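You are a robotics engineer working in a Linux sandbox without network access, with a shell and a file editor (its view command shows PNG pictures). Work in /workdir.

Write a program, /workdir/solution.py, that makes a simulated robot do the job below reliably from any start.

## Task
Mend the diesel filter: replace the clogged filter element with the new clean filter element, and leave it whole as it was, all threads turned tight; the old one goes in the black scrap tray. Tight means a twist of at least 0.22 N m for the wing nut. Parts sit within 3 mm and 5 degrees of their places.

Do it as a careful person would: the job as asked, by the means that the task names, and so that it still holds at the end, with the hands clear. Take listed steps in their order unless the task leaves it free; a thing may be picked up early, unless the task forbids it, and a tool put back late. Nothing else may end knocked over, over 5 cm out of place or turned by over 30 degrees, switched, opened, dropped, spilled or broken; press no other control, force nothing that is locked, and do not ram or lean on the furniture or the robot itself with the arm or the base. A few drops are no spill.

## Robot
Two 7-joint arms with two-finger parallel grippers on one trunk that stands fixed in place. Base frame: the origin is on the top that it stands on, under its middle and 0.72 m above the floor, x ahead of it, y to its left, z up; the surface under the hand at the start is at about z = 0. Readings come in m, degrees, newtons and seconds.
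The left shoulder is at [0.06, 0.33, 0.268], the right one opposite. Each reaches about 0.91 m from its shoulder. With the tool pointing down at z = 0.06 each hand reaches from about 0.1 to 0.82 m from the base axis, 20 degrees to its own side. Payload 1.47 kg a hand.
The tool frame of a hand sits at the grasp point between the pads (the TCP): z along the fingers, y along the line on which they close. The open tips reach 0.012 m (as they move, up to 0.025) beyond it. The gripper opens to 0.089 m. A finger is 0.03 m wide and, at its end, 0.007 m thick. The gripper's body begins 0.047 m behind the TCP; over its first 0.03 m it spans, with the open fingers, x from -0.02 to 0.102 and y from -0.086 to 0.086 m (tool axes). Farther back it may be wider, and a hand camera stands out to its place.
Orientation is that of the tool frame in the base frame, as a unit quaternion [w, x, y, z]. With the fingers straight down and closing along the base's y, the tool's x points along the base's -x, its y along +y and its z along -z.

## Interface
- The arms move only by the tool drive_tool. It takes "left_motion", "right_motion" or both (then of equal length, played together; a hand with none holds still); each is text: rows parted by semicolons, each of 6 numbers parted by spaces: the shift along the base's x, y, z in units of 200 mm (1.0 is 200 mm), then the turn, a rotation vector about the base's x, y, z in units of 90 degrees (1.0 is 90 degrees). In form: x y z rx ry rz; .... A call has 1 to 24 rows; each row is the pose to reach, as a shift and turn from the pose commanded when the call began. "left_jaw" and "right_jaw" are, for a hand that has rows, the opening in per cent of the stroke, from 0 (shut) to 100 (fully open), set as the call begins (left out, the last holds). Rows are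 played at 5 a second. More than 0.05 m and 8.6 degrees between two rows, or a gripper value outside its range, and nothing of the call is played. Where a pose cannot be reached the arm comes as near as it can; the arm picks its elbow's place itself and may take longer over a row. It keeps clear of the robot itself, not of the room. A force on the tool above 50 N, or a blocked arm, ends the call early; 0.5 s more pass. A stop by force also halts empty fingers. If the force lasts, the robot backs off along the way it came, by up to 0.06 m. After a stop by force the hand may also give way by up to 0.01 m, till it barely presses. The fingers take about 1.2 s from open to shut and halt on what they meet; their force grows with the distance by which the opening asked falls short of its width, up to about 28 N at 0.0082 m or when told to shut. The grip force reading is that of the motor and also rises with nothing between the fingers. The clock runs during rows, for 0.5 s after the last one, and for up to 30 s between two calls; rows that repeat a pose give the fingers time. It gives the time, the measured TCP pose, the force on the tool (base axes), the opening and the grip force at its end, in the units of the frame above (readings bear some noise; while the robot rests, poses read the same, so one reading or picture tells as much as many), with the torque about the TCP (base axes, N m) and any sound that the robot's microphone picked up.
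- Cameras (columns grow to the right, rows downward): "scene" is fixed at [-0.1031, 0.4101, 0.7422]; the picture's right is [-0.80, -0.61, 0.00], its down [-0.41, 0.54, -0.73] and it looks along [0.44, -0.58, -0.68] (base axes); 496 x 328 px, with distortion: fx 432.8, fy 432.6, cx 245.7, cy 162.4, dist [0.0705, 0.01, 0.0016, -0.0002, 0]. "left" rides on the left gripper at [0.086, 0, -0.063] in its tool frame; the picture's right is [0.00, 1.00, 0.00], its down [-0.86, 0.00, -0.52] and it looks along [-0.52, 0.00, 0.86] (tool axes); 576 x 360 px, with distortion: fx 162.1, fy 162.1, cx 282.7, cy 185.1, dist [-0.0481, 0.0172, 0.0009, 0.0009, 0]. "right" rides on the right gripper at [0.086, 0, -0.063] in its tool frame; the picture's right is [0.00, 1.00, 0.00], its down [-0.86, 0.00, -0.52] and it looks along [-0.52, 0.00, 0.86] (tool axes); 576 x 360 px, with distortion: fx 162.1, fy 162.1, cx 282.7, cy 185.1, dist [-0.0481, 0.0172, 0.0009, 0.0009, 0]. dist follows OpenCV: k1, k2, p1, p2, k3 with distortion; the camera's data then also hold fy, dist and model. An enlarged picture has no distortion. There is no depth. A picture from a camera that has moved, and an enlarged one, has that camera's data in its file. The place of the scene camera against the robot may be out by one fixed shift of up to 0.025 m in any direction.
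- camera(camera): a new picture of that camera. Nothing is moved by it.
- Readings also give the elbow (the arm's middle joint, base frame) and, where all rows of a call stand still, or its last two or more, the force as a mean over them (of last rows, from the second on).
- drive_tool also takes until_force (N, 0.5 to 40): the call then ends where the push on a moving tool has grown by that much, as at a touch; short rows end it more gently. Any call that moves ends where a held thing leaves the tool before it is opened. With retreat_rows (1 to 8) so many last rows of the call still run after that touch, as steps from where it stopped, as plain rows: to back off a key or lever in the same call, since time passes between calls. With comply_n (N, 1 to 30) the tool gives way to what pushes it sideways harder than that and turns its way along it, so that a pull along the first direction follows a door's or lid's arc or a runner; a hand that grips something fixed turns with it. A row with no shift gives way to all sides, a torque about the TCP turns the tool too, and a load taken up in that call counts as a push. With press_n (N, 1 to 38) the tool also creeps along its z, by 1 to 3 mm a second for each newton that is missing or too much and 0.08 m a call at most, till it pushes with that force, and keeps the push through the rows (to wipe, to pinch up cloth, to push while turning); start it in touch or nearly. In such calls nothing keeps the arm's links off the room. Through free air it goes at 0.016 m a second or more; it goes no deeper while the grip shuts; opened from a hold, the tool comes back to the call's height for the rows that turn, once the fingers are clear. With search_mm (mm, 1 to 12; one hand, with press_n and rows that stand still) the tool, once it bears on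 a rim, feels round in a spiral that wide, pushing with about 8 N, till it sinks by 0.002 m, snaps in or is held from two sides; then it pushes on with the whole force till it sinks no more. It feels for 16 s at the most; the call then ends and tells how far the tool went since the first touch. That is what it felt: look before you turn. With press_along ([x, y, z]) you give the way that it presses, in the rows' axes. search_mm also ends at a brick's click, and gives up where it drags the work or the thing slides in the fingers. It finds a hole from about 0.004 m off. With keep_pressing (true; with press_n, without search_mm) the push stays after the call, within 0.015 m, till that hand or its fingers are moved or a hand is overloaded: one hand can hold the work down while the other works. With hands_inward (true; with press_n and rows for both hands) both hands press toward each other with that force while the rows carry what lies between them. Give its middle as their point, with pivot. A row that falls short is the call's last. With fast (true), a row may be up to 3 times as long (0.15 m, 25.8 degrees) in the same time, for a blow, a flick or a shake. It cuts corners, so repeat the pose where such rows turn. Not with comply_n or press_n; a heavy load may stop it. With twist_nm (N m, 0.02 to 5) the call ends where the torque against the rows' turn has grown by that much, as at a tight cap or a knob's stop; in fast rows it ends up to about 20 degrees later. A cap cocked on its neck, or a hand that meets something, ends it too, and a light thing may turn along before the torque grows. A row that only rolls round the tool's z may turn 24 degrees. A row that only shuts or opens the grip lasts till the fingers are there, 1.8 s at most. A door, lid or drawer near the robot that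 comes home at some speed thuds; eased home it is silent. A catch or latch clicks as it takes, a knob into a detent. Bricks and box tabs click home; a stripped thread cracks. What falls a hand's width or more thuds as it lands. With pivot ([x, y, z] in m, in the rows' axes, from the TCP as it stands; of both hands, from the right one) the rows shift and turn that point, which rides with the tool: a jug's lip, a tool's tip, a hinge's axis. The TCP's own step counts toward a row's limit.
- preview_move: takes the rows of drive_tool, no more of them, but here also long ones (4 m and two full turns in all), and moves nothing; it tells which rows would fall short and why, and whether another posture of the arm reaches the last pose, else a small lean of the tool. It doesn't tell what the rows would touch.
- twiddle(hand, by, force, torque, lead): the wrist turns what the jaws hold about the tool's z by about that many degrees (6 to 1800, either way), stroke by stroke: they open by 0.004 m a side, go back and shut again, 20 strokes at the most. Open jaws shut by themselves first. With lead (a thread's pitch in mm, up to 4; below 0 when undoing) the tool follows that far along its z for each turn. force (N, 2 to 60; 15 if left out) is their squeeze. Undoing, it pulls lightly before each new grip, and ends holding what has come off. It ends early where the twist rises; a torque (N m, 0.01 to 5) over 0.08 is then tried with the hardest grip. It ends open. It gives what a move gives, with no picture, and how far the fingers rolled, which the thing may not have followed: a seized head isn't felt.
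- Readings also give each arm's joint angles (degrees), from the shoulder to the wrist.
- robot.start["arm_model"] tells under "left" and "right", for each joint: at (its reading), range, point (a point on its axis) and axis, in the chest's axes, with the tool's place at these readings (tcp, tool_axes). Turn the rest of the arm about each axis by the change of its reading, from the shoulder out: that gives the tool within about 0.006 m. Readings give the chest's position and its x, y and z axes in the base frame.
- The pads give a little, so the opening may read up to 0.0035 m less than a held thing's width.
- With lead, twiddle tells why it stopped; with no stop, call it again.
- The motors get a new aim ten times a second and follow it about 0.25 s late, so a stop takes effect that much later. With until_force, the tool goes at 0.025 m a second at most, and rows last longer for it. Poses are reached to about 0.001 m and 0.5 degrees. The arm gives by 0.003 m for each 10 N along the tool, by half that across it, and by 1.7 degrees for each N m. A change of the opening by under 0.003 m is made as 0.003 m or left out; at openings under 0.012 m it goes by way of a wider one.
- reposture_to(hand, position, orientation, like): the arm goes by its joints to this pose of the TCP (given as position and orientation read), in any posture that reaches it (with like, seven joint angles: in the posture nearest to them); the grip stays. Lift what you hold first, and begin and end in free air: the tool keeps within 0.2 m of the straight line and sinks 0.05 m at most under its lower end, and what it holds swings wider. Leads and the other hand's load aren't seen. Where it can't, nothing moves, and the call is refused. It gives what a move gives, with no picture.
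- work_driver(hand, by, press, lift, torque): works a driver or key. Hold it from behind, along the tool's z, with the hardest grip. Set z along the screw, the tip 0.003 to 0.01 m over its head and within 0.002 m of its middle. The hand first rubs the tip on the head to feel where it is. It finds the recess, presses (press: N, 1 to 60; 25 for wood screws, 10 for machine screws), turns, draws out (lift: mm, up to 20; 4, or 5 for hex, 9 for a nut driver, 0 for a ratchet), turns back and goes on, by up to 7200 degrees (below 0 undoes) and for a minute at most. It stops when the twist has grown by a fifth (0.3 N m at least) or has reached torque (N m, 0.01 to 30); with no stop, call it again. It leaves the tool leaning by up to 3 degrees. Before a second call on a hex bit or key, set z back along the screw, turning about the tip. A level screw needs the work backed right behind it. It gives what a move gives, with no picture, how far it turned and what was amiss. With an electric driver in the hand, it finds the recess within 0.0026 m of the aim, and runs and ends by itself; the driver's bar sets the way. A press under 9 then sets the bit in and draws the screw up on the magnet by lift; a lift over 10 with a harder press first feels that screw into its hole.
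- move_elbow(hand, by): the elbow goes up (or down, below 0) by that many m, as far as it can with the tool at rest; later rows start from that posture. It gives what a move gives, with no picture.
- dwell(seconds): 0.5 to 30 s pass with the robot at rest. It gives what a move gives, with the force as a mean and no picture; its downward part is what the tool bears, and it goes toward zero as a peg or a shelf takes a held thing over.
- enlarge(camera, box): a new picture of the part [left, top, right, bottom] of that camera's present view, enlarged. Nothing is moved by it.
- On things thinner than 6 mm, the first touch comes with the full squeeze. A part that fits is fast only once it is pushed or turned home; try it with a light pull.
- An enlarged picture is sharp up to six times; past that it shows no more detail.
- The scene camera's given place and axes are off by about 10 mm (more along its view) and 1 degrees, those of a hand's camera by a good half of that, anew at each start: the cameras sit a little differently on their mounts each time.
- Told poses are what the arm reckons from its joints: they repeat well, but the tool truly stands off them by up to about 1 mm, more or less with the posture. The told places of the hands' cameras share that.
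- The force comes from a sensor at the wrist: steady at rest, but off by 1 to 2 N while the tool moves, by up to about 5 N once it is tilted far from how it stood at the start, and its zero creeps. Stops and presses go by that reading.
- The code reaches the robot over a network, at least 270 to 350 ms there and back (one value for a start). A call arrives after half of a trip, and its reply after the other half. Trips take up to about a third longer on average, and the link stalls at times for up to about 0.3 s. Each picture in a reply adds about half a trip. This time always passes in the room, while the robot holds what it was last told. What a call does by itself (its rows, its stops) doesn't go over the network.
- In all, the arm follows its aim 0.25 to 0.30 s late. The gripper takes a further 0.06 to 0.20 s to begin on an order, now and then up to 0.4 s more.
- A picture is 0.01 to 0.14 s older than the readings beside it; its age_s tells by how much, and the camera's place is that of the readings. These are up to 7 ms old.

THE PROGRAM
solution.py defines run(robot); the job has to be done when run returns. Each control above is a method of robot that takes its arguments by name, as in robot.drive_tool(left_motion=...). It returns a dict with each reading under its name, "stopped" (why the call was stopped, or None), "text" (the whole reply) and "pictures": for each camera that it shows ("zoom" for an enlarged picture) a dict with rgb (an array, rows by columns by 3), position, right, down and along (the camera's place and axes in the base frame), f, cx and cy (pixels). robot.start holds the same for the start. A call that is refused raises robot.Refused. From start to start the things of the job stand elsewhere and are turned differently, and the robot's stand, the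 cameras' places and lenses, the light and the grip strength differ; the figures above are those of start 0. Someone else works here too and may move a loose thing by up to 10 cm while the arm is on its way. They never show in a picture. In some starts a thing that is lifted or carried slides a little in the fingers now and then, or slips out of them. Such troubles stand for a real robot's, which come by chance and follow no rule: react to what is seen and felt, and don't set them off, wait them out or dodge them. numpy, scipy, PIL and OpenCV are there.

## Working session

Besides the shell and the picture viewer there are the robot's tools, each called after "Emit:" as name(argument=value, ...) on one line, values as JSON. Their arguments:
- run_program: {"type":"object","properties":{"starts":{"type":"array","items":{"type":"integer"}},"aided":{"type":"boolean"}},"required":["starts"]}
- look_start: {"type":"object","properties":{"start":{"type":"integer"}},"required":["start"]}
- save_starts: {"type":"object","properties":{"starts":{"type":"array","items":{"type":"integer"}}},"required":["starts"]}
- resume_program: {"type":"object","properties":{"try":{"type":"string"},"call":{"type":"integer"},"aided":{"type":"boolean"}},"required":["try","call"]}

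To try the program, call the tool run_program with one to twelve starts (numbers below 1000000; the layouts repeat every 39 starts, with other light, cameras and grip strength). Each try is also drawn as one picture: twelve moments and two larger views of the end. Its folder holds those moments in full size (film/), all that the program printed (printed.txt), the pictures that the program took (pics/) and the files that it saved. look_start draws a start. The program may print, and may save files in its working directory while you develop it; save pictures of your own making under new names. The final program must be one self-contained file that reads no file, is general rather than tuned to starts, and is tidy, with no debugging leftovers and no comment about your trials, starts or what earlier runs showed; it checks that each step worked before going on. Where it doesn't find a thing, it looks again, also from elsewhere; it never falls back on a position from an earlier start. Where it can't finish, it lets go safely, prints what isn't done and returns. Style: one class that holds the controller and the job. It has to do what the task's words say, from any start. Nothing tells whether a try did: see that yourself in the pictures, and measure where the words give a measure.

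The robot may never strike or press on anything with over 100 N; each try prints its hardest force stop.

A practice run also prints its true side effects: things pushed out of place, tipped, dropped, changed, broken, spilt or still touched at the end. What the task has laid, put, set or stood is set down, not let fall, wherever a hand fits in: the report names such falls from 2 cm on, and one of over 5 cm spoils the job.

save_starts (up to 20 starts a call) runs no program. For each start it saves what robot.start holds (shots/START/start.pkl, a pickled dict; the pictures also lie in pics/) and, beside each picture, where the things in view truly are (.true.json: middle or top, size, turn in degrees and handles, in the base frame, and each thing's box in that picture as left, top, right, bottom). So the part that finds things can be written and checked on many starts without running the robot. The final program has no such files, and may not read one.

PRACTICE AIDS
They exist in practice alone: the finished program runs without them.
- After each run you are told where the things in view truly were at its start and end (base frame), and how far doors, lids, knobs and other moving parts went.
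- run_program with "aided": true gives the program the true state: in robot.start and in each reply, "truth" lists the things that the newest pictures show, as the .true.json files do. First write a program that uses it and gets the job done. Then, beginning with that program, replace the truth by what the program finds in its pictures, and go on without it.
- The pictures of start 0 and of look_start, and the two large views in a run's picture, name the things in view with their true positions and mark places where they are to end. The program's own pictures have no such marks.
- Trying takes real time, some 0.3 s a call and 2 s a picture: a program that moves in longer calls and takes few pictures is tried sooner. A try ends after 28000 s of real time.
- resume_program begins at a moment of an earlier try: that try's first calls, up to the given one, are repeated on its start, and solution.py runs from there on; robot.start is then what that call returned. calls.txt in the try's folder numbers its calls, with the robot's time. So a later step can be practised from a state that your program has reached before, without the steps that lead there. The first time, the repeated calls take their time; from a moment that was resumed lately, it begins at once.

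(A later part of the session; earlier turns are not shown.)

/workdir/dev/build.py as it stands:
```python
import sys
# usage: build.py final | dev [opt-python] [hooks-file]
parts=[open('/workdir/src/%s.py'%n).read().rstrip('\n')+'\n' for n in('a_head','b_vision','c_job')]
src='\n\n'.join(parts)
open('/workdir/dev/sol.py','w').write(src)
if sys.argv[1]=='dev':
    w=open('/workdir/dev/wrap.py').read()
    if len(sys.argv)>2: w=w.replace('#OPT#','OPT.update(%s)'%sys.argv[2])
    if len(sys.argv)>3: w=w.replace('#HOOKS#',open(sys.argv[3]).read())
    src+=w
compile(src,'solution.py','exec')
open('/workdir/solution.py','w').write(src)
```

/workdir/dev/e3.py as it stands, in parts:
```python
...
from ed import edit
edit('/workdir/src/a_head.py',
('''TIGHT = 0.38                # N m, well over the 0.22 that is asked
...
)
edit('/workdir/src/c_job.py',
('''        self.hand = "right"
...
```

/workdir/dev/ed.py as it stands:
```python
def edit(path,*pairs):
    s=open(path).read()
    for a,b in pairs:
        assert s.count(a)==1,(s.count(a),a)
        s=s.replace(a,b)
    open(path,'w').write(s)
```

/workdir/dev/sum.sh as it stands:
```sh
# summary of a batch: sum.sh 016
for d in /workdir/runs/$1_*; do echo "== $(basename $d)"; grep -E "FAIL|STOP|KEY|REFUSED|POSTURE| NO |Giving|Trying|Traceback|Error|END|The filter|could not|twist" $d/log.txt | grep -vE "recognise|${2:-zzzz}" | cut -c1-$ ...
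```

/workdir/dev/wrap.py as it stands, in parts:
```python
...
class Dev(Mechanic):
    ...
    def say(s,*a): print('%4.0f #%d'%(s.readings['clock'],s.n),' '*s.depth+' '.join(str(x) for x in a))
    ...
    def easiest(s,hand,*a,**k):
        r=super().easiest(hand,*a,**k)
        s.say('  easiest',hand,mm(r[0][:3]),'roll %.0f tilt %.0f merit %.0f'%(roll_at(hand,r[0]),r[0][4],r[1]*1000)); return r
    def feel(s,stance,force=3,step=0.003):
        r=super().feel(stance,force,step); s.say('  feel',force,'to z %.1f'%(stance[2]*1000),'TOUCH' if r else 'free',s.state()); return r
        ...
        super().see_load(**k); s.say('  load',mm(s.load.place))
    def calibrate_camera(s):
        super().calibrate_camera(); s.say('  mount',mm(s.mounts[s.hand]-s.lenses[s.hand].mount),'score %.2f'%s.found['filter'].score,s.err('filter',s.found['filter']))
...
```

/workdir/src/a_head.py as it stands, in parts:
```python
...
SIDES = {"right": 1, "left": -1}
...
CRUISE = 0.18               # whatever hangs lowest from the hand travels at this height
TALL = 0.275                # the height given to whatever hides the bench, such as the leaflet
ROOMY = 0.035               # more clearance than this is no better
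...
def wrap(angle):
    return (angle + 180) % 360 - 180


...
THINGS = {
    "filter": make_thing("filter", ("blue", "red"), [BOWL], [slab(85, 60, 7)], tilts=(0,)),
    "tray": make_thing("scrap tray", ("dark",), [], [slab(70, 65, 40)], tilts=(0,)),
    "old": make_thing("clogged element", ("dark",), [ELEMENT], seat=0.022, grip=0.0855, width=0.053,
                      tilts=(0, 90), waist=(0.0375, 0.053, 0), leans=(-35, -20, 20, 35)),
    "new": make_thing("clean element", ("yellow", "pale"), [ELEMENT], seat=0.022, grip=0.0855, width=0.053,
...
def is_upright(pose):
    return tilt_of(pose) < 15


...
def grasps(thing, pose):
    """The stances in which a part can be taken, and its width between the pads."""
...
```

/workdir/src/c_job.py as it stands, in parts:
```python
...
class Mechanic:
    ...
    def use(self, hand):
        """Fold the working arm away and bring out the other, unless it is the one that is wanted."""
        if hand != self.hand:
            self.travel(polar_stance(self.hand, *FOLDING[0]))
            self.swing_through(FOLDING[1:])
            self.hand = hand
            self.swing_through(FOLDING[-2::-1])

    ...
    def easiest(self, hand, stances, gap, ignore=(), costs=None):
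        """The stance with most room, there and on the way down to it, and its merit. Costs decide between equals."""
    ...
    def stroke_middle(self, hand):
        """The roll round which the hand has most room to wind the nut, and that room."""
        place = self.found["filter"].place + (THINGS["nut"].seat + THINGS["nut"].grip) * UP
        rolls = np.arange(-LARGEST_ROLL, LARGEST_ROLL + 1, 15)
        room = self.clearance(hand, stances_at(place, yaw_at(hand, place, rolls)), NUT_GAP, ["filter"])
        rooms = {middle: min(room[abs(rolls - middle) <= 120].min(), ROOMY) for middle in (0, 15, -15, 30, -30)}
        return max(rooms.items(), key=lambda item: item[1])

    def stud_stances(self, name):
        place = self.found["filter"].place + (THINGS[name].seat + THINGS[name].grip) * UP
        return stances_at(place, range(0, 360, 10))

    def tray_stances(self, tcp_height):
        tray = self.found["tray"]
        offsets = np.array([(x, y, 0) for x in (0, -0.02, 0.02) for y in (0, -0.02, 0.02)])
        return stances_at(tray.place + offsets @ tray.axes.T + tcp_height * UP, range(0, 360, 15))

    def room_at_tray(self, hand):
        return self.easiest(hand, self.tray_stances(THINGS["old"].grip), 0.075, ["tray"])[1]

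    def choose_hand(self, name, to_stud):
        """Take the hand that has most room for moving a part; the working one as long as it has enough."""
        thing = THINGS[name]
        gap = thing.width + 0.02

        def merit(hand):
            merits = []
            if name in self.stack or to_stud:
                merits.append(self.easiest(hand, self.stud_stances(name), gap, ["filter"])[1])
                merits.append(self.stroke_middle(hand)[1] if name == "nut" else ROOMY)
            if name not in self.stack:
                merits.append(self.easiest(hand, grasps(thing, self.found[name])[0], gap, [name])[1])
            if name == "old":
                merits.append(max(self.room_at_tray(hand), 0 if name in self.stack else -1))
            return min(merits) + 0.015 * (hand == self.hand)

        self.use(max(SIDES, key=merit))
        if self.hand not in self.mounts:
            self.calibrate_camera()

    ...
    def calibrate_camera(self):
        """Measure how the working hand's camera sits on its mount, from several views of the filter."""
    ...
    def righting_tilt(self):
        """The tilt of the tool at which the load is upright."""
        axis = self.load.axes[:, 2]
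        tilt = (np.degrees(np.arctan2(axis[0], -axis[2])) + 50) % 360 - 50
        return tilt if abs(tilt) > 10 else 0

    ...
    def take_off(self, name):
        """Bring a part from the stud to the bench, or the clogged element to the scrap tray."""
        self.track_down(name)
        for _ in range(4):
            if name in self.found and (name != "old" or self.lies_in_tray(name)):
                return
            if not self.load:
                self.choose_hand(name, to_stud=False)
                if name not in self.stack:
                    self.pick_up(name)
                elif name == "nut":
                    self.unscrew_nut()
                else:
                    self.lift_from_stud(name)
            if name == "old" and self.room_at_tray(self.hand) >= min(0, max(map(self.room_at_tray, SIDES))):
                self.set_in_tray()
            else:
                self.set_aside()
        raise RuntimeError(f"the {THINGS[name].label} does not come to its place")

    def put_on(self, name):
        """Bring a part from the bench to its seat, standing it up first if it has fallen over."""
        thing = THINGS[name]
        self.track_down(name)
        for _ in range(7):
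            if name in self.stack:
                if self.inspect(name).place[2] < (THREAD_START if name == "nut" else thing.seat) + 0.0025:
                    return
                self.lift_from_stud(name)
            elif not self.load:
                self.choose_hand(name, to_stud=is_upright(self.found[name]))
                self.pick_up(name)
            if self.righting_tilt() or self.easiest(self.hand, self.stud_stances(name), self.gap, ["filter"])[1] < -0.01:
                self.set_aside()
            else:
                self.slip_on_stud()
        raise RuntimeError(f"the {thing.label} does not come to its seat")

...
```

```bash
cd /workdir && cat > dev/e4.py <<'EOF'
import sys; sys.path.insert(0,'/workdir/dev')
from ed import edit
edit('/workdir/src/c_job.py',
('''    def room_at_tray(self, hand):
        return self.easiest(hand, self.tray_stances(THINGS["old"].grip), 0.075, ["tray"])[1]
''','''    def room_at_tray(self, hand, name):
        return self.easiest(hand, self.tray_stances(THINGS[name].grip), THINGS[name].width + 0.02, ["tray"])[1]

    def room_at_stud(self, hand, name):
        room = self.easiest(hand, self.stud_stances(name), THINGS[name].width + 0.02, ["filter"])[1]
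        return min(room, self.stroke_middle(hand)[1]) if name == "nut" else room

    def has_room(self, room_at, name):
        """Whether the working hand has room for a part at a place, or at least as much as the other hand."""
        return room_at(self.hand, name) >= min(0, max(room_at(hand, name) for hand in SIDES))
'''),
('''        thing = THINGS[name]
        gap = thing.width + 0.02

        def merit(hand):
            merits = []
            if name in self.stack or to_stud:
                merits.append(self.easiest(hand, self.stud_stances(name), gap, ["filter"])[1])
                merits.append(self.stroke_middle(hand)[1] if name == "nut" else ROOMY)
            if name not in self.stack:
                merits.append(self.easiest(hand, grasps(thing, self.found[name])[0], gap, [name])[1])
            if name == "old":
                merits.append(max(self.room_at_tray(hand), 0 if name in self.stack else -1))
            return min(merits) + 0.015 * (hand == self.hand)

        self.use(max(SIDES, key=merit))
''','''
        def merit(hand):
            if name in self.stack:
                room = self.room_at_stud(hand, name)
            else:
                stances, width = grasps(THINGS[name], self.found[name])
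                room = self.easiest(hand, stances, width + 0.02, [name])[1]
            return min(room, max(room_at(hand, name), 0) if room_at else ROOMY) + 0.015 * (hand == self.hand)

        self.use(max(SIDES, key=merit))
'''),
('''    def choose_hand(self, name, to_stud):
        """Take the hand that has most room for moving a part; the working one as long as it has enough."""
''','''    def choose_hand(self, name, room_at=None):
        """Take the hand with most room to fetch a part and bring it to a place; the working one has the preference."""
'''),
("self.choose_hand(name, to_stud=False)",'self.choose_hand(name, self.room_at_tray if name == "old" else None)'),
('''if name == "old" and self.room_at_tray(self.hand) >= min(0, max(map(self.room_at_tray, SIDES))):''','''if name == "old" and self.has_room(self.room_at_tray, name):'''),
("self.choose_hand(name, to_stud=is_upright(self.found[name]))","self.choose_hand(name, self.room_at_stud if is_upright(self.found[name]) else None)"),
('''self.righting_tilt() or self.easiest(self.hand, self.stud_stances(name), self.gap, ["filter"])[1] < -0.01:''','''self.righting_tilt() or not self.has_room(self.room_at_stud, name):'''),
)
edit('/workdir/dev/wrap.py',
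("        s.say('  easiest',hand,","        if not a[2:] or a[2] not in(['filter'],['tray']) or s.tag in('set_in_tray','slip_on_stud'): s.say('  easiest',hand,"),
("    def calibrate_camera(s):","    def choose_hand(s,name,room_at=None):\n        s.say('choose',name,{h:(round(1000*s.room_at_stud(h,name)),round(1000*s.room_at_tray(h,name))) for h in SIDES} if 'tray' in s.found else ''); super().choose_hand(name,room_at)\n    def calibrate_camera(s):"),
)
EOF
python3 dev/e4.py && python3 dev/build.py dev "dict(jpg=1)" && grep -n "def choose_hand" -A22 src/c_job.py
```

```text
222:    def choose_hand(self, name, room_at=None):
223-        """Take the hand with most room to fetch a part and bring it to a place; the working one has the preference."""
224-
225-        def merit(hand):
226-            if name in self.stack:
227-                room = self.room_at_stud(hand, name)
228-            else:
229-                stances, width = grasps(THINGS[name], self.found[name])
230-                room = self.easiest(hand, stances, width + 0.02, [name])[1]
231-            return min(room, max(room_at(hand, name), 0) if room_at else ROOMY) + 0.015 * (hand == self.hand)
232-
233-        self.use(max(SIDES, key=merit))
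234-        if self.hand not in self.mounts:
235-            self.calibrate_camera()
236-
237-    def free_spots(self):
238-        """Points on the bare bench with room round them, the best first."""
239-        normals = self.walls[:, :2].T
240-        near_side = np.min([shoulder[:2] @ normals for shoulder in SHOULDERS.values()], 0)
241-        reach = np.linalg.norm((MAP - SHOULDERS[self.hand])[..., :2], axis=-1)
242-        usable = (MAP[..., :2] @ normals > near_side + 0.07).all(-1) & (MAP[..., 0] > 0.13) & (abs(reach - 0.4) < 0.17)
243-        points = MAP[usable]
244-        room = 0.01 * cv2.distanceTransform(self.bare.astype(np.uint8), cv2.DIST_L2, 5)[usable] + 0.02
```

```bash
cd /workdir && cat > dev/e5.py <<'EOF'
import sys; sys.path.insert(0,'/workdir/dev')
from ed import edit
edit('/workdir/src/a_head.py',('''TALL = 0.275 ''','''KEEP_HAND = 0.015           # hands are changed only for this much more clearance
TALL = 0.275 '''))
edit('/workdir/src/c_job.py',
("max(room_at(hand, name), 0) if room_at else ROOMY) + 0.015 * (hand == self.hand)","max(room_at(hand, name), -0.02) if room_at else ROOMY) + KEEP_HAND * (hand == self.hand)"),
("or at least as much as the other hand.","or nearly as much as the other hand."),
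("max(room_at(hand, name) for hand in SIDES))","max(room_at(hand, name) for hand in SIDES) - KEEP_HAND)"))
EOF
python3 dev/e5.py && python3 dev/build.py dev "dict(jpg=1)"
```

```text
(no output)
```

Emit:
run_program(starts=[9,14,18,22,23,24,27,33,1,2,12,26], aided=true)

```text
start 9: the program ran to its end; ended at 32 s after 16 calls; force stops 0; side effects: none; picture: runs/019_start9/film.png
truly, at the start (base frame, m): filter bowl middle [0.177, 0.005, 0.076], turned -70.0 degrees; clean filter element middle [0.095, 0.185, 0.038], turned -51.0 degrees; filter lid middle [0.177, 0.005, 0.091], turned -70.0 degrees; wing nut middle [0.177, 0.005, 0.147], turned -70.0 degrees; scrap top [0.091, -0.192, 0.004], turned -90.0 degrees; leaflet middle [0.486, 0.144, 0.133], turned -80.0 degrees
truly, at the end (base frame, m): filter bowl middle [0.177, 0.005, 0.076], turned -70.0 degrees; clean filter element middle [0.095, 0.185, 0.038], turned -51.0 degrees; filter lid middle [0.177, 0.005, 0.091], turned -70.0 degrees; wing nut middle [0.177, 0.005, 0.147], turned -70.0 degrees; scrap top [0.091, -0.192, 0.004], turned -90.0 degrees

start 14: the program ran to its end; ended at 33 s after 17 calls; force stops 0; side effects: none; picture: runs/019_start14/film.png
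truly, at the start (base frame, m): filter bowl middle [0.277, 0.112, 0.076], turned -146.0 degrees; clean filter element middle [0.187, 0.334, 0.038], turned -49.0 degrees; filter lid middle [0.277, 0.112, 0.091], turned -146.0 degrees; wing nut middle [0.277, 0.112, 0.147], turned -146.0 degrees; scrap top [0.124, -0.154, 0.004], turned -71.0 degrees; leaflet middle [0.551, -0.018, 0.133], turned -77.0 degrees
truly, at the end (base frame, m): filter bowl middle [0.277, 0.112, 0.076], turned -146.0 degrees; clean filter element middle [0.187, 0.334, 0.038], turned -49.0 degrees; filter lid middle [0.277, 0.112, 0.091], turned -146.0 degrees; wing nut middle [0.277, 0.112, 0.147], turned -146.0 degrees; scrap top [0.124, -0.154, 0.004], turned -71.0 degrees

start 18: the program ran to its end; ended at 22 s after 21 calls; force stops 0; side effects: none; picture: runs/019_start18/film.png
truly, at the start (base frame, m): filter bowl middle [0.203, 0.105, 0.076], turned -126.0 degrees; clean filter element middle [0.224, 0.304, 0.038], turned -35.0 degrees; filter lid middle [0.203, 0.105, 0.091], turned -126.0 degrees; wing nut middle [0.203, 0.105, 0.147], turned -126.0 degrees; scrap top [0.174, -0.114, 0.004], turned -97.0 degrees; leaflet middle [0.523, -0.075, 0.133], turned -108.0 degrees; black scrap tray middle [0.174, -0.114, 0.02], turned -97.0 degrees
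truly, at the end (base frame, m): filter bowl middle [0.203, 0.105, 0.076], turned -126.0 degrees; clean filter element middle [0.224, 0.304, 0.038], turned -35.0 degrees; filter lid middle [0.203, 0.105, 0.091], turned -126.0 degrees; wing nut middle [0.203, 0.105, 0.147], turned -126.0 degrees; scrap top [0.174, -0.114, 0.004], turned -97.0 degrees; leaflet middle [0.523, -0.075, 0.133], turned -108.0 degrees; black scrap tray middle [0.174, -0.114, 0.02], turned -97.0 degrees

start 22: the program ran to its end; ended at 33 s after 17 calls; force stops 0; side effects: none; picture: runs/019_start22/film.png
truly, at the start (base frame, m): filter bowl middle [0.162, -0.008, 0.076], turned -84.0 degrees; clean filter element middle [0.138, 0.195, 0.038], turned 124.0 degrees; filter lid middle [0.162, -0.008, 0.091], turned -84.0 degrees; wing nut middle [0.162, -0.008, 0.147], turned -84.0 degrees; scrap top [0.198, -0.22, 0.004], turned -74.0 degrees; leaflet middle [0.52, -0.039, 0.133], turned -111.0 degrees; black scrap tray middle [0.198, -0.22, 0.02], turned -74.0 degrees
truly, at the end (base frame, m): filter bowl middle [0.162, -0.008, 0.076], turned -84.0 degrees; clean filter element middle [0.138, 0.195, 0.038], turned 124.0 degrees; filter lid middle [0.162, -0.008, 0.091], turned -84.0 degrees; wing nut middle [0.162, -0.008, 0.147], turned -84.0 degrees; scrap top [0.198, -0.22, 0.004], turned -74.0 degrees; black scrap tray middle [0.198, -0.22, 0.02], turned -74.0 degrees

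start 23: the program ran to its end; ended at 32 s after 17 calls; force stops 0; side effects: none; picture: runs/019_start23/film.png
truly, at the start (base frame, m): filter bowl middle [0.327, -0.162, 0.076], turned -43.0 degrees; clean filter element middle [0.209, -0.241, 0.038], turned 20.0 degrees; filter lid middle [0.327, -0.162, 0.091], turned -43.0 degrees; wing nut middle [0.327, -0.162, 0.147], turned -43.0 degrees; scrap top [0.377, -0.48, 0.004], turned -17.0 degrees; leaflet middle [0.514, 0.013, 0.133], turned -34.0 degrees; black scrap tray middle [0.377, -0.48, 0.02], turned -17.0 degrees
truly, at the end (base frame, m): filter bowl middle [0.327, -0.162, 0.076], turned -43.0 degrees; clean filter element middle [0.209, -0.241, 0.038], turned 20.0 degrees; filter lid middle [0.327, -0.162, 0.091], turned -43.0 degrees; wing nut middle [0.327, -0.162, 0.147], turned -43.0 degrees; scrap top [0.377, -0.48, 0.004], turned -17.0 degrees; black scrap tray middle [0.377, -0.48, 0.02], turned -17.0 degrees

start 24: the program ran to its end; ended at 32 s after 18 calls; force stops 0; side effects: none; picture: runs/019_start24/film.png
truly, at the start (base frame, m): filter bowl middle [0.219, 0.043, 0.076], turned -167.0 degrees; clean filter element middle [0.219, 0.327, 0.038], turned -176.0 degrees; filter lid middle [0.219, 0.043, 0.091], turned -167.0 degrees; wing nut middle [0.219, 0.043, 0.147], turned -167.0 degrees; scrap top [0.164, -0.153, 0.004], turned -112.0 degrees; leaflet middle [0.496, 0.11, 0.133], turned -72.0 degrees; black scrap tray middle [0.164, -0.153, 0.02], turned -112.0 degrees
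truly, at the end (base frame, m): filter bowl middle [0.219, 0.043, 0.076], turned -167.0 degrees; clean filter element middle [0.219, 0.327, 0.038], turned -176.0 degrees; filter lid middle [0.219, 0.043, 0.091], turned -167.0 degrees; wing nut middle [0.219, 0.043, 0.147], turned -167.0 degrees; scrap top [0.164, -0.153, 0.004], turned -112.0 degrees

start 27: the program ran to its end; ended at 34 s after 18 calls; force stops 0; side effects: none; picture: runs/019_start27/film.png
truly, at the start (base frame, m): filter bowl middle [0.222, 0.057, 0.076], turned -105.0 degrees; clean filter element middle [0.215, 0.264, 0.038], turned 47.0 degrees; filter lid middle [0.222, 0.057, 0.091], turned -105.0 degrees; wing nut middle [0.222, 0.057, 0.147], turned -105.0 degrees; scrap top [0.022, -0.167, 0.004], turned -54.0 degrees; leaflet middle [0.502, 0.131, 0.133], turned -89.0 degrees
truly, at the end (base frame, m): filter bowl middle [0.222, 0.057, 0.076], turned -105.0 degrees; clean filter element middle [0.215, 0.264, 0.038], turned 47.0 degrees; filter lid middle [0.222, 0.057, 0.091], turned -105.0 degrees; wing nut middle [0.222, 0.057, 0.147], turned -105.0 degrees; scrap top [0.022, -0.167, 0.004], turned -54.0 degrees

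start 33: the program ran to its end; ended at 35 s after 18 calls; force stops 0; side effects: none; picture: runs/019_start33/film.png
truly, at the start (base frame, m): filter bowl middle [0.187, 0.046, 0.076], turned -85.0 degrees; clean filter element middle [0.202, 0.232, 0.038], turned 149.0 degrees; filter lid middle [0.187, 0.046, 0.091], turned -85.0 degrees; wing nut middle [0.187, 0.046, 0.147], turned -85.0 degrees; scrap top [0.196, -0.168, 0.004], turned -50.0 degrees; leaflet middle [0.51, -0.089, 0.133], turned -84.0 degrees; black scrap tray middle [0.196, -0.168, 0.02], turned -50.0 degrees
truly, at the end (base frame, m): filter bowl middle [0.187, 0.046, 0.076], turned -85.0 degrees; clean filter element middle [0.202, 0.232, 0.038], turned 149.0 degrees; filter lid middle [0.187, 0.046, 0.091], turned -85.0 degrees; wing nut middle [0.187, 0.046, 0.147], turned -85.0 degrees; scrap top [0.196, -0.168, 0.004], turned -50.0 degrees; leaflet middle [0.51, -0.089, 0.133], turned -84.0 degrees

start 1: the program ran to its end; ended at 31 s after 17 calls; force stops 0; side effects: none; picture: runs/019_start1/film.png
truly, at the start (base frame, m): filter bowl middle [0.332, -0.25, 0.076], turned -54.0 degrees; clean filter element middle [0.052, -0.139, 0.038], turned 26.0 degrees; filter lid middle [0.332, -0.25, 0.091], turned -54.0 degrees; wing nut middle [0.332, -0.25, 0.147], turned -54.0 degrees; scrap top [0.483, -0.424, 0.004], turned -29.0 degrees; black scrap tray middle [0.483, -0.424, 0.02], turned -29.0 degrees; leaflet middle [0.511, -0.021, 0.133], turned -29.0 degrees
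truly, at the end (base frame, m): filter bowl middle [0.332, -0.25, 0.076], turned -54.0 degrees; clean filter element middle [0.052, -0.139, 0.038], turned 26.0 degrees; filter lid middle [0.332, -0.25, 0.091], turned -54.0 degrees; wing nut middle [0.332, -0.25, 0.147], turned -54.0 degrees; scrap top [0.483, -0.424, 0.004], turned -29.0 degrees; black scrap tray middle [0.483, -0.424, 0.02], turned -29.0 degrees

start 2: the program ran to its end; ended at 31 s after 18 calls; force stops 0; side effects: none; picture: runs/019_start2/film.png
truly, at the start (base frame, m): filter bowl middle [0.135, -0.161, 0.076], turned -150.0 degrees; clean filter element middle [0.088, 0.077, 0.038], turned -137.0 degrees; filter lid middle [0.135, -0.161, 0.091], turned -150.0 degrees; wing nut middle [0.135, -0.161, 0.147], turned -150.0 degrees; scrap top [0.258, -0.456, 0.004], turned -94.0 degrees; black scrap tray middle [0.258, -0.456, 0.02], turned -94.0 degrees; leaflet middle [0.512, -0.275, 0.133], turned -104.0 degrees
truly, at the end (base frame, m): filter bowl middle [0.135, -0.161, 0.076], turned -150.0 degrees; clean filter element middle [0.088, 0.077, 0.038], turned -137.0 degrees; filter lid middle [0.135, -0.161, 0.091], turned -150.0 degrees; wing nut middle [0.135, -0.161, 0.147], turned -150.0 degrees; scrap top [0.258, -0.456, 0.004], turned -94.0 degrees; leaflet middle [0.512, -0.275, 0.133], turned -104.0 degrees; black scrap tray middle [0.258, -0.456, 0.02], turned -94.0 degrees

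start 12: the program ran to its end; ended at 32 s after 17 calls; force stops 0; side effects: none; picture: runs/019_start12/film.png
truly, at the start (base frame, m): filter bowl middle [0.165, -0.179, 0.076], turned -35.0 degrees; clean filter element middle [0.102, -0.019, 0.038], turned 140.0 degrees; filter lid middle [0.165, -0.179, 0.091], turned -35.0 degrees; wing nut middle [0.165, -0.179, 0.147], turned -35.0 degrees; scrap top [0.329, -0.362, 0.004], turned -85.0 degrees; black scrap tray middle [0.329, -0.362, 0.02], turned -85.0 degrees; leaflet middle [0.5, -0.053, 0.133], turned -48.0 degrees
truly, at the end (base frame, m): filter bowl middle [0.165, -0.179, 0.076], turned -35.0 degrees; clean filter element middle [0.102, -0.019, 0.038], turned 140.0 degrees; filter lid middle [0.165, -0.179, 0.091], turned -35.0 degrees; wing nut middle [0.165, -0.179, 0.147], turned -35.0 degrees; scrap top [0.329, -0.362, 0.004], turned -85.0 degrees; black scrap tray middle [0.329, -0.362, 0.02], turned -85.0 degrees

start 26: the program ran to its end; ended at 36 s after 19 calls; force stops 0; side effects: none; picture: runs/019_start26/film.png
truly, at the start (base frame, m): filter bowl middle [0.17, 0.161, 0.076], turned -66.0 degrees; clean filter element middle [0.404, 0.101, 0.038], turned -62.0 degrees; filter lid middle [0.17, 0.161, 0.091], turned -66.0 degrees; wing nut middle [0.17, 0.161, 0.147], turned -66.0 degrees; scrap top [0.17, -0.063, 0.004], turned -94.0 degrees; leaflet middle [0.657, 0.098, 0.133], turned -93.0 degrees; black scrap tray middle [0.17, -0.063, 0.02], turned -94.0 degrees
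truly, at the end (base frame, m): filter bowl middle [0.17, 0.161, 0.076], turned -66.0 degrees; clean filter element middle [0.404, 0.101, 0.038], turned -62.0 degrees; filter lid middle [0.17, 0.161, 0.091], turned -66.0 degrees; wing nut middle [0.17, 0.161, 0.147], turned -66.0 degrees; scrap top [0.17, -0.063, 0.004], turned -94.0 degrees
```

```bash
cd /workdir && tail -20 runs/019_start9/log.txt
```

```text
  File "solution.py", line 1319, in mend_filter
    self.attempt(*steps[0][1:])
    ~~~~~~~~~~~~^^^^^^^^^^^^^^^
  File "solution.py", line 1296, in attempt
    return step(*arguments)
  File "solution.py", line 1395, in g
    try: return f(s,*a,**k)
                ~^^^^^^^^^^
  File "solution.py", line 1245, in take_off
    self.choose_hand(name, self.room_at_tray if name == "old" else None)
    ~~~~~~~~~~~~~~~~^^^^^^^^^^^^^^^^^^^^^^^^^^^^^^^^^^^^^^^^^^^^^^^^^^^^
  File "solution.py", line 1387, in choose_hand
    s.say('choose',name,{h:(round(1000*s.room_at_stud(h,name)),round(1000*s.room_at_tray(h,name))) for h in SIDES} if 'tray' in s.found else ''); super().choose_hand(name,room_at)
                                       ~~~~~~~~~~~~~~^^^^^^^^
  File "solution.py", line 806, in room_at_stud
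    room = self.easiest(hand, self.stud_stances(name), THINGS[name].width + 0.02, ["filter"])[1]
           ~~~~~~~~~~~~~~~~~~~~~~~~~~~~~~~~~~~~~~~~~~~~~~~~~~~~~~~~~~~~~~~~~~~~~~~~~~~~~~~~~~^^^
TypeError: 'NoneType' object is not subscriptable

END real 28 cpu 4
```

```bash
cd /workdir && python3 - <<'EOF'
import sys; sys.path.insert(0,'/workdir/dev')
from ed import edit
edit('/workdir/dev/wrap.py',("r[1]*1000)); return r","r[1]*1000))\n        return r"))
EOF
python3 dev/build.py dev "dict(jpg=1)"
```

```text
(no output)
```

Emit:
run_program(starts=[9,14,18,22,23,24,27,33,1,2,12,26], aided=true)

```text
start 9: the program ran to its end; ended at 1074 s after 538 calls; force stops 0; side effects: none; picture: runs/020_start9/film.png
truly, at the start (base frame, m): filter bowl middle [0.177, 0.005, 0.076], turned -70.0 degrees; clean filter element middle [0.095, 0.185, 0.038], turned -51.0 degrees; filter lid middle [0.177, 0.005, 0.091], turned -70.0 degrees; wing nut middle [0.177, 0.005, 0.147], turned -70.0 degrees; scrap top [0.091, -0.192, 0.004], turned -90.0 degrees; leaflet middle [0.486, 0.144, 0.133], turned -80.0 degrees
truly, at the end (base frame, m): filter bowl middle [0.177, 0.006, 0.076], turned -70.0 degrees; clean filter element middle [0.178, 0.007, 0.06], turned 78.0 degrees; filter lid middle [0.177, 0.006, 0.091], turned 16.0 degrees; wing nut middle [0.177, 0.006, 0.147], turned -36.0 degrees; clogged filter element middle [0.074, -0.175, 0.042], turned -46.0 degrees; scrap top [0.091, -0.192, 0.004], turned -90.0 degrees; black scrap tray middle [0.091, -0.192, 0.02], turned -90.0 degrees; leaflet middle [0.486, 0.144, 0.133], turned -80.0 degrees

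start 14: the program ran to its end; ended at 1043 s after 537 calls; force stops 0; side effects: none; picture: runs/020_start14/film.png
truly, at the start (base frame, m): filter bowl middle [0.277, 0.112, 0.076], turned -146.0 degrees; clean filter element middle [0.187, 0.334, 0.038], turned -49.0 degrees; filter lid middle [0.277, 0.112, 0.091], turned -146.0 degrees; wing nut middle [0.277, 0.112, 0.147], turned -146.0 degrees; scrap top [0.124, -0.154, 0.004], turned -71.0 degrees; leaflet middle [0.551, -0.018, 0.133], turned -77.0 degrees
truly, at the end (base frame, m): filter bowl middle [0.277, 0.112, 0.076], turned -146.0 degrees; clean filter element middle [0.277, 0.112, 0.06], turned 29.0 degrees; filter lid middle [0.277, 0.113, 0.091], turned -162.0 degrees; wing nut middle [0.277, 0.112, 0.147], turned -51.0 degrees; clogged filter element middle [0.143, -0.124, 0.042], turned -172.0 degrees; scrap top [0.124, -0.154, 0.004], turned -71.0 degrees; leaflet middle [0.551, -0.018, 0.133], turned -77.0 degrees; black scrap tray middle [0.124, -0.154, 0.02], turned -71.0 degrees

start 18: the program ran to its end; ended at 22 s after 21 calls; force stops 0; side effects: none; picture: runs/020_start18/film.png
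truly, at the start (base frame, m): filter bowl middle [0.203, 0.105, 0.076], turned -126.0 degrees; clean filter element middle [0.224, 0.304, 0.038], turned -35.0 degrees; filter lid middle [0.203, 0.105, 0.091], turned -126.0 degrees; wing nut middle [0.203, 0.105, 0.147], turned -126.0 degrees; scrap top [0.174, -0.114, 0.004], turned -97.0 degrees; leaflet middle [0.523, -0.075, 0.133], turned -108.0 degrees; black scrap tray middle [0.174, -0.114, 0.02], turned -97.0 degrees
truly, at the end (base frame, m): filter bowl middle [0.203, 0.105, 0.076], turned -126.0 degrees; clean filter element middle [0.224, 0.304, 0.038], turned -35.0 degrees; filter lid middle [0.203, 0.105, 0.091], turned -126.0 degrees; wing nut middle [0.203, 0.105, 0.147], turned -126.0 degrees; scrap top [0.174, -0.114, 0.004], turned -97.0 degrees; leaflet middle [0.523, -0.075, 0.133], turned -108.0 degrees; black scrap tray middle [0.174, -0.114, 0.02], turned -97.0 degrees

start 22: the program ran to its end; ended at 1042 s after 530 calls; force stops 0; side effects: none; picture: runs/020_start22/film.png
truly, at the start (base frame, m): filter bowl middle [0.162, -0.008, 0.076], turned -84.0 degrees; clean filter element middle [0.138, 0.195, 0.038], turned 124.0 degrees; filter lid middle [0.162, -0.008, 0.091], turned -84.0 degrees; wing nut middle [0.162, -0.008, 0.147], turned -84.0 degrees; scrap top [0.198, -0.22, 0.004], turned -74.0 degrees; leaflet middle [0.52, -0.039, 0.133], turned -111.0 degrees; black scrap tray middle [0.198, -0.22, 0.02], turned -74.0 degrees
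truly, at the end (base frame, m): filter bowl middle [0.162, -0.008, 0.076], turned -84.0 degrees; clean filter element middle [0.162, -0.007, 0.06], turned -42.0 degrees; filter lid middle [0.162, -0.008, 0.091], turned -60.0 degrees; wing nut middle [0.162, -0.008, 0.147], turned -39.0 degrees; clogged filter element middle [0.207, -0.197, 0.042], turned -89.0 degrees; scrap top [0.198, -0.22, 0.004], turned -74.0 degrees; black scrap tray middle [0.198, -0.22, 0.02], turned -74.0 degrees; leaflet middle [0.52, -0.039, 0.133], turned -111.0 degrees

start 23: the program ran to its end; ended at 1060 s after 534 calls; force stops 0; side effects: none; picture: runs/020_start23/film.png
truly, at the start (base frame, m): filter bowl middle [0.327, -0.162, 0.076], turned -43.0 degrees; clean filter element middle [0.209, -0.241, 0.038], turned 20.0 degrees; filter lid middle [0.327, -0.162, 0.091], turned -43.0 degrees; wing nut middle [0.327, -0.162, 0.147], turned -43.0 degrees; scrap top [0.377, -0.48, 0.004], turned -17.0 degrees; leaflet middle [0.514, 0.013, 0.133], turned -34.0 degrees; black scrap tray middle [0.377, -0.48, 0.02], turned -17.0 degrees
truly, at the end (base frame, m): filter bowl middle [0.327, -0.162, 0.076], turned -43.0 degrees; clean filter element middle [0.327, -0.161, 0.06], turned -153.0 degrees; filter lid middle [0.327, -0.161, 0.091], turned 66.0 degrees; wing nut middle [0.327, -0.162, 0.147], turned 93.0 degrees; clogged filter element middle [0.377, -0.478, 0.042], turned -104.0 degrees; scrap top [0.377, -0.48, 0.004], turned -17.0 degrees; leaflet middle [0.514, 0.013, 0.133], turned -34.0 degrees

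start 24: the program ran to its end; ended at 1049 s after 546 calls; force stops 0; side effects: none; picture: runs/020_start24/film.png
truly, at the start (base frame, m): filter bowl middle [0.219, 0.043, 0.076], turned -167.0 degrees; clean filter element middle [0.219, 0.327, 0.038], turned -176.0 degrees; filter lid middle [0.219, 0.043, 0.091], turned -167.0 degrees; wing nut middle [0.219, 0.043, 0.147], turned -167.0 degrees; scrap top [0.164, -0.153, 0.004], turned -112.0 degrees; leaflet middle [0.496, 0.11, 0.133], turned -72.0 degrees; black scrap tray middle [0.164, -0.153, 0.02], turned -112.0 degrees
truly, at the end (base frame, m): filter bowl middle [0.219, 0.043, 0.076], turned -167.0 degrees; clean filter element middle [0.219, 0.043, 0.06], turned 101.0 degrees; filter lid middle [0.219, 0.043, 0.091], turned 129.0 degrees; wing nut middle [0.219, 0.043, 0.147], turned -44.0 degrees; clogged filter element middle [0.198, -0.144, 0.042], turned 178.0 degrees; scrap top [0.164, -0.153, 0.004], turned -112.0 degrees; leaflet middle [0.496, 0.11, 0.133], turned -72.0 degrees; black scrap tray middle [0.164, -0.153, 0.02], turned -112.0 degrees

start 27: the program ran to its end; ended at 1059 s after 548 calls; force stops 0; side effects: none; picture: runs/020_start27/film.png
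truly, at the start (base frame, m): filter bowl middle [0.222, 0.057, 0.076], turned -105.0 degrees; clean filter element middle [0.215, 0.264, 0.038], turned 47.0 degrees; filter lid middle [0.222, 0.057, 0.091], turned -105.0 degrees; wing nut middle [0.222, 0.057, 0.147], turned -105.0 degrees; scrap top [0.022, -0.167, 0.004], turned -54.0 degrees; leaflet middle [0.502, 0.131, 0.133], turned -89.0 degrees
truly, at the end (base frame, m): filter bowl middle [0.222, 0.057, 0.076], turned -106.0 degrees; clean filter element middle [0.222, 0.056, 0.06], turned 99.0 degrees; filter lid middle [0.222, 0.058, 0.091], turned -86.0 degrees; wing nut middle [0.222, 0.057, 0.147], turned -50.0 degrees; clogged filter element middle [0.015, -0.152, 0.042], turned -165.0 degrees; scrap top [0.022, -0.167, 0.004], turned -54.0 degrees; leaflet middle [0.502, 0.131, 0.133], turned -89.0 degrees; black scrap tray middle [0.022, -0.167, 0.02], turned -54.0 degrees

start 33: the program ran to its end; ended at 313 s after 156 calls; force stops 0; side effects: ff nut is still touched; pressed on wall w with the arm or base; picture: runs/020_start33/film.png
truly, at the start (base frame, m): filter bowl middle [0.187, 0.046, 0.076], turned -85.0 degrees; clean filter element middle [0.202, 0.232, 0.038], turned 149.0 degrees; filter lid middle [0.187, 0.046, 0.091], turned -85.0 degrees; wing nut middle [0.187, 0.046, 0.147], turned -85.0 degrees; scrap top [0.196, -0.168, 0.004], turned -50.0 degrees; leaflet middle [0.51, -0.089, 0.133], turned -84.0 degrees; black scrap tray middle [0.196, -0.168, 0.02], turned -50.0 degrees
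truly, at the end (base frame, m): filter bowl middle [0.187, 0.046, 0.076], turned -85.0 degrees; clean filter element middle [0.202, 0.232, 0.038], turned 149.0 degrees; filter lid middle [0.187, 0.046, 0.091], turned -85.0 degrees; wing nut middle [0.321, -0.328, 0.057], turned 34.0 degrees; scrap top [0.196, -0.168, 0.004], turned -50.0 degrees; black scrap tray middle [0.196, -0.168, 0.02], turned -50.0 degrees; leaflet middle [0.51, -0.089, 0.133], turned -84.0 degrees

start 1: the program ran to its end; ended at 1012 s after 512 calls; force stops 0; side effects: none; picture: runs/020_start1/film.png
truly, at the start (base frame, m): filter bowl middle [0.332, -0.25, 0.076], turned -54.0 degrees; clean filter element middle [0.052, -0.139, 0.038], turned 26.0 degrees; filter lid middle [0.332, -0.25, 0.091], turned -54.0 degrees; wing nut middle [0.332, -0.25, 0.147], turned -54.0 degrees; scrap top [0.483, -0.424, 0.004], turned -29.0 degrees; black scrap tray middle [0.483, -0.424, 0.02], turned -29.0 degrees; leaflet middle [0.511, -0.021, 0.133], turned -29.0 degrees
truly, at the end (base frame, m): filter bowl middle [0.332, -0.25, 0.076], turned -54.0 degrees; clean filter element middle [0.332, -0.25, 0.06], turned 141.0 degrees; brass clamp cup middle [0.332, -0.25, 0.105], turned 103.0 degrees; filter lid middle [0.331, -0.25, 0.091], turned 112.0 degrees; wing nut middle [0.332, -0.25, 0.147], turned 87.0 degrees; clogged filter element middle [0.484, -0.421, 0.042], turned -89.0 degrees; scrap top [0.483, -0.424, 0.004], turned -29.0 degrees; leaflet middle [0.511, -0.021, 0.133], turned -29.0 degrees; black scrap tray middle [0.483, -0.424, 0.02], turned -29.0 degrees

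start 2: the program ran to its end; ended at 944 s after 512 calls; force stops 0; side effects: none; picture: runs/020_start2/film.png
truly, at the start (base frame, m): filter bowl middle [0.135, -0.161, 0.076], turned -150.0 degrees; clean filter element middle [0.088, 0.077, 0.038], turned -137.0 degrees; filter lid middle [0.135, -0.161, 0.091], turned -150.0 degrees; wing nut middle [0.135, -0.161, 0.147], turned -150.0 degrees; scrap top [0.258, -0.456, 0.004], turned -94.0 degrees; black scrap tray middle [0.258, -0.456, 0.02], turned -94.0 degrees; leaflet middle [0.512, -0.275, 0.133], turned -104.0 degrees
truly, at the end (base frame, m): filter bowl middle [0.135, -0.159, 0.076], turned -150.0 degrees; clean filter element middle [0.135, -0.159, 0.06], turned -107.0 degrees; filter lid middle [0.135, -0.159, 0.091], turned -146.0 degrees; wing nut middle [0.135, -0.159, 0.147], turned -51.0 degrees; clogged filter element middle [0.253, -0.452, 0.042], turned 109.0 degrees; scrap top [0.258, -0.456, 0.004], turned -94.0 degrees

start 12: the program ran to its end; ended at 1042 s after 548 calls; force stops 0; side effects: none; picture: runs/020_start12/film.png
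truly, at the start (base frame, m): filter bowl middle [0.165, -0.179, 0.076], turned -35.0 degrees; clean filter element middle [0.102, -0.019, 0.038], turned 140.0 degrees; filter lid middle [0.165, -0.179, 0.091], turned -35.0 degrees; wing nut middle [0.165, -0.179, 0.147], turned -35.0 degrees; scrap top [0.329, -0.362, 0.004], turned -85.0 degrees; black scrap tray middle [0.329, -0.362, 0.02], turned -85.0 degrees; leaflet middle [0.5, -0.053, 0.133], turned -48.0 degrees
truly, at the end (base frame, m): filter bowl middle [0.163, -0.175, 0.076], turned -35.0 degrees; clean filter element middle [0.162, -0.174, 0.06], turned -75.0 degrees; filter lid middle [0.163, -0.174, 0.091], turned 97.0 degrees; wing nut middle [0.163, -0.175, 0.147], turned 124.0 degrees; clogged filter element middle [0.328, -0.364, 0.042], turned -95.0 degrees; scrap top [0.329, -0.362, 0.004], turned -85.0 degrees; black scrap tray middle [0.329, -0.362, 0.02], turned -85.0 degrees; leaflet middle [0.5, -0.053, 0.133], turned -48.0 degrees

start 26: the program ran to its end; ended at 1053 s after 527 calls; force stops 0; side effects: none; picture: runs/020_start26/film.png
truly, at the start (base frame, m): filter bowl middle [0.17, 0.161, 0.076], turned -66.0 degrees; clean filter element middle [0.404, 0.101, 0.038], turned -62.0 degrees; filter lid middle [0.17, 0.161, 0.091], turned -66.0 degrees; wing nut middle [0.17, 0.161, 0.147], turned -66.0 degrees; scrap top [0.17, -0.063, 0.004], turned -94.0 degrees; leaflet middle [0.657, 0.098, 0.133], turned -93.0 degrees; black scrap tray middle [0.17, -0.063, 0.02], turned -94.0 degrees
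truly, at the end (base frame, m): filter bowl middle [0.17, 0.161, 0.076], turned -66.0 degrees; clean filter element middle [0.17, 0.161, 0.06], turned 51.0 degrees; filter lid middle [0.17, 0.16, 0.091], turned 64.0 degrees; wing nut middle [0.17, 0.161, 0.147], turned 6.0 degrees; clogged filter element middle [0.17, -0.064, 0.042], turned -82.0 degrees; scrap top [0.17, -0.063, 0.004], turned -94.0 degrees; black scrap tray middle [0.17, -0.063, 0.02], turned -94.0 degrees
```

```bash
cd /workdir && sh dev/sum.sh 020 "twist|fit\[.* (new|tray|lid|cup|old|nut) NO" 220
```

```text
== 020_start1
 600 #306   FAIL pick_up the fingers have missed their hold p=[189.6 -99.7 99.7] yaw=-250 roll=-3 tilt=0 F=[0.  0.3 0.1] Tz=-0.01 gap=0.0 j3=21
Trying again: the fingers have missed their hold.
 606 #310   FAIL pick_up the lid is not where it was p=[189.7 -99.3 153.5] yaw=-250 roll=-3 tilt=-0 F=[0.  0.5 0. ] Tz=-0.01 gap=54.0 j3=22
Trying again: the lid is not where it was.
The filter has its clean element and is tight; the clogged element is in the scrap tray.
END real 1355 cpu 37
== 020_start12
The filter has its clean element and is tight; the clogged element is in the scrap tray.
END real 1494 cpu 35
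== 020_start14
 456 #236   STOP stopped in row 5 (left hand): the held thing left the tool; the commanded pose is now the measured one
 456 #236   FAIL lift_from_stud the clogged element has slipped from the fingers p=[277.7 111.6 196.8] yaw=-230 roll=5 tilt=0 F=[ 0.  -0.4  0.5] Tz=0.00 gap=0.0 j3=-1
Trying again: the clogged element has slipped from the fingers.
The filter has its clean element and is tight; the clogged element is in the scrap tray.
END real 1432 cpu 38
== 020_start18
   1 #1  REFUSED reposture_to reposture_to was refused: it found no way there; nothing moved
   1 #1  FAIL get_ready reposture_to was refused: it found no way there; nothing moved p=[391.4 432.3 420.5] yaw=0 roll=-163 tilt=0 F=[-0.2  0.  -0.2] Tz=0.00 gap=88.9 j3=20
Trying again: reposture_to was refused: it found no way there; nothing moved.
   5 #4  REFUSED reposture_to reposture_to was refused: it found no way there; nothing moved
   5 #4  FAIL get_ready reposture_to was refused: it found no way there; nothing moved p=[391.5 432.3 420.3] yaw=0 roll=-163 tilt=0 F=[-0.1  0.   0.1] Tz=-0.01 gap=88.9 j3=20
Trying again: reposture_to was refused: it found no way there; nothing moved.
   9 #7  REFUSED reposture_to reposture_to was refused: it found no way there; nothing moved
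   9 #7  FAIL get_ready reposture_to was refused: it found no way there; nothing moved p=[391.5 432.3 420.3] yaw=0 roll=-163 tilt=0 F=[0.1 0.  0.2] Tz=-0.01 gap=88.9 j3=20
Trying again: reposture_to was refused: it found no way there; nothing moved.
  14 #10  REFUSED reposture_to reposture_to was refused: it found no way there; nothing moved
  14 #10  FAIL get_ready reposture_to was refused: it found no way there; nothing moved p=[391.5 432.3 420.3] yaw=0 roll=-163 tilt=0 F=[0.1 0.1 0. ] Tz=0.00 gap=88.9 j3=20
Trying again: reposture_to was refused: it found no way there; nothing moved.
  18 #13  REFUSED reposture_to reposture_to was refused: it found no way there; nothing moved
  18 #13  FAIL get_ready reposture_to was refused: it found no way there; nothing moved p=[391.5 432.3 420.3] yaw=0 roll=-163 tilt=0 F=[-0.2  0.2  0.2] Tz=0.00 gap=88.9 j3=20
Giving up: reposture_to was refused: it found no way there; nothing moved. Not done: get ready, survey the bench, take off the wing nut, take off the lid, take off the clamp cup, take off the clogged element, put on the 
END real 16 cpu 1
== 020_start2
The filter has its clean element and is tight; the clogged element is in the scrap tray.
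END real 1441 cpu 36
== 020_start22
 498 #254   KEY heard thud
 498 #254   STOP stopped in row 8 (right hand): the held thing left the tool; the commanded pose is now the measured one
 498 #254   FAIL slip_on_stud the clean element has slipped from the fingers p=[490.6 -380.4 333.5] yaw=-191 roll=4 tilt=0 F=[ 0.6 -0.4 -0.4] Tz=0.02 gap=17.7 j3=-8
Trying again: the clean element has slipped from the fingers.
The filter has its clean element and is tight; the clogged element is in the scrap tray.
END real 1441 cpu 39
== 020_start23
The filter has its clean element and is tight; the clogged element is in the scrap tray.
END real 1495 cpu 36
== 020_start24
The filter has its clean element and is tight; the clogged element is in the scrap tray.
END real 1455 cpu 39
== 020_start26
The filter has its clean element and is tight; the clogged element is in the scrap tray.
END real 1515 cpu 36
== 020_start27
The filter has its clean element and is tight; the clogged element is in the scrap tray.
END real 1444 cpu 37
== 020_start33
 306 #151    KEY the right forearm leant on something, up to 170 N 
 306 #151    KEY hardest press of base, trunk or arm so far 164 N
 306 #151    KEY stops so far 1
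 306 #151    STOP stopped in row 17 (right hand): the arm was blocked (forearm on something outside); the commanded pose is now the measured one
 306 #151    FAIL set_down stopped in row 17 (right hand): the arm was blocked (forearm on something outside); the commanded pose is now the measured one p=[329.7 -316.4 69.0] yaw=33 roll=150 tilt=0 F=[ 0.4 -0.9 -0.8] Tz
Trying again: stopped in row 17 (right hand): the arm was blocked (forearm on something outside); the commanded pose is now the measured one.
 307 #152  KEY the right forearm leant on something, up to 88 N 
 307 #152  KEY hardest press of base, trunk or arm so far 164 N
 307 #152  KEY stops so far 2
 307 #152  STOP stopped in row 2 (right hand): the arm was blocked (forearm on something outside); the commanded pose is now the measured one
 307 #152  FAIL back_off stopped in row 2 (right hand): the arm was blocked (forearm on something outside); the commanded pose is now the measured one p=[327.4 -317.3 71.9] yaw=34 roll=149 tilt=1 F=[-0.1 -0.4 -0.6] Tz=0.
Trying again: stopped in row 2 (right hand): the arm was blocked (forearm on something outside); the commanded pose is now the measured one.
 309 #153  KEY the right forearm leant on something, up to 74 N 
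 309 #153  KEY hardest press of base, trunk or arm so far 164 N
 309 #153  KEY stops so far 3
 309 #153  STOP stopped in row 2 (right hand): the arm was blocked (forearm on something outside); the commanded pose is now the measured one
 309 #153  FAIL back_off stopped in row 2 (right hand): the arm was blocked (forearm on something outside); the commanded pose is now the measured one p=[325.7 -320.9 72.1] yaw=34 roll=148 tilt=2 F=[-0.2 -0.2 -0.7] Tz=0.
Trying again: stopped in row 2 (right hand): the arm was blocked (forearm on something outside); the commanded pose is now the measured one.
 311 #154  KEY the right forearm leant on something, up to 64 N 
 311 #154  KEY hardest press of base, trunk or arm so far 164 N
 311 #154  KEY stops so far 4
 311 #154  STOP stopped in row 2 (right hand): the arm was blocked (forearm on something outside); the commanded pose is now the measured one
 311 #154  FAIL back_off stopped in row 2 (right hand): the arm was blocked (forearm on something outside); the commanded pose is now the measured one p=[324.2 -322.8 72.0] yaw=34 roll=147 tilt=3 F=[ 0.   0.1 -0.5] Tz=0.
Trying again: stopped in row 2 (right hand): the arm was blocked (forearm on something outside); the commanded pose is now the measured one.
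 312 #155  KEY the right forearm leant on something, up to 42 N 
 312 #155  KEY hardest press of base, trunk or arm so far 164 N
 312 #155  KEY stops so far 5
 312 #155  STOP stopped in row 2 (right hand): the arm was blocked (forearm on something outside); the commanded pose is now the measured one
 312 #155  FAIL back_off stopped in row 2 (right hand): the arm was blocked (forearm on something outside); the commanded pose is now the measured one p=[323.0 -325.0 72.6] yaw=34 roll=147 tilt=3 F=[ 0.  -0.1 -0.7] Tz=0.
Giving up: stopped in row 2 (right hand): the arm was blocked (forearm on something outside); the commanded pose is now the measured one. Not done: take off the wing nut, take off the lid, take off the clamp cup, take of
 313 #156   KEY the right forearm leant on something, up to 44 N 
 313 #156   KEY hardest press of base, trunk or arm so far 164 N
 313 #156   KEY stops so far 6
 313 #156   STOP stopped in row 2 (right hand): the arm was blocked (forearm on something outside); the commanded pose is now the measured one
 313 #156   FAIL back_off stopped in row 2 (right hand): the arm was blocked (forearm on something outside); the commanded pose is now the measured one p=[321.7 -327.0 72.0] yaw=34 roll=146 tilt=4 F=[ 0.  -0.2 -0.5] Tz=0
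The hand could not be taken clear: stopped in row 2 (right hand): the arm was blocked (forearm on something outside); the commanded pose is now the measured one.
END real 453 cpu 13
== 020_start9
 679 #340   KEY heard thud
 679 #340   STOP stopped in row 6 (right hand): the held thing left the tool; the commanded pose is now the measured one
 679 #340   FAIL slip_on_stud the lid has slipped from the fingers p=[281.0 -177.5 343.7] yaw=-120 roll=-26 tilt=-0 F=[ 0.3 -0.5  0.2] Tz=0.01 gap=0.0 j3=-3
Trying again: the lid has slipped from the fingers.
The filter has its clean element and is tight; the clogged element is in the scrap tray.
END real 1456 cpu 39
```

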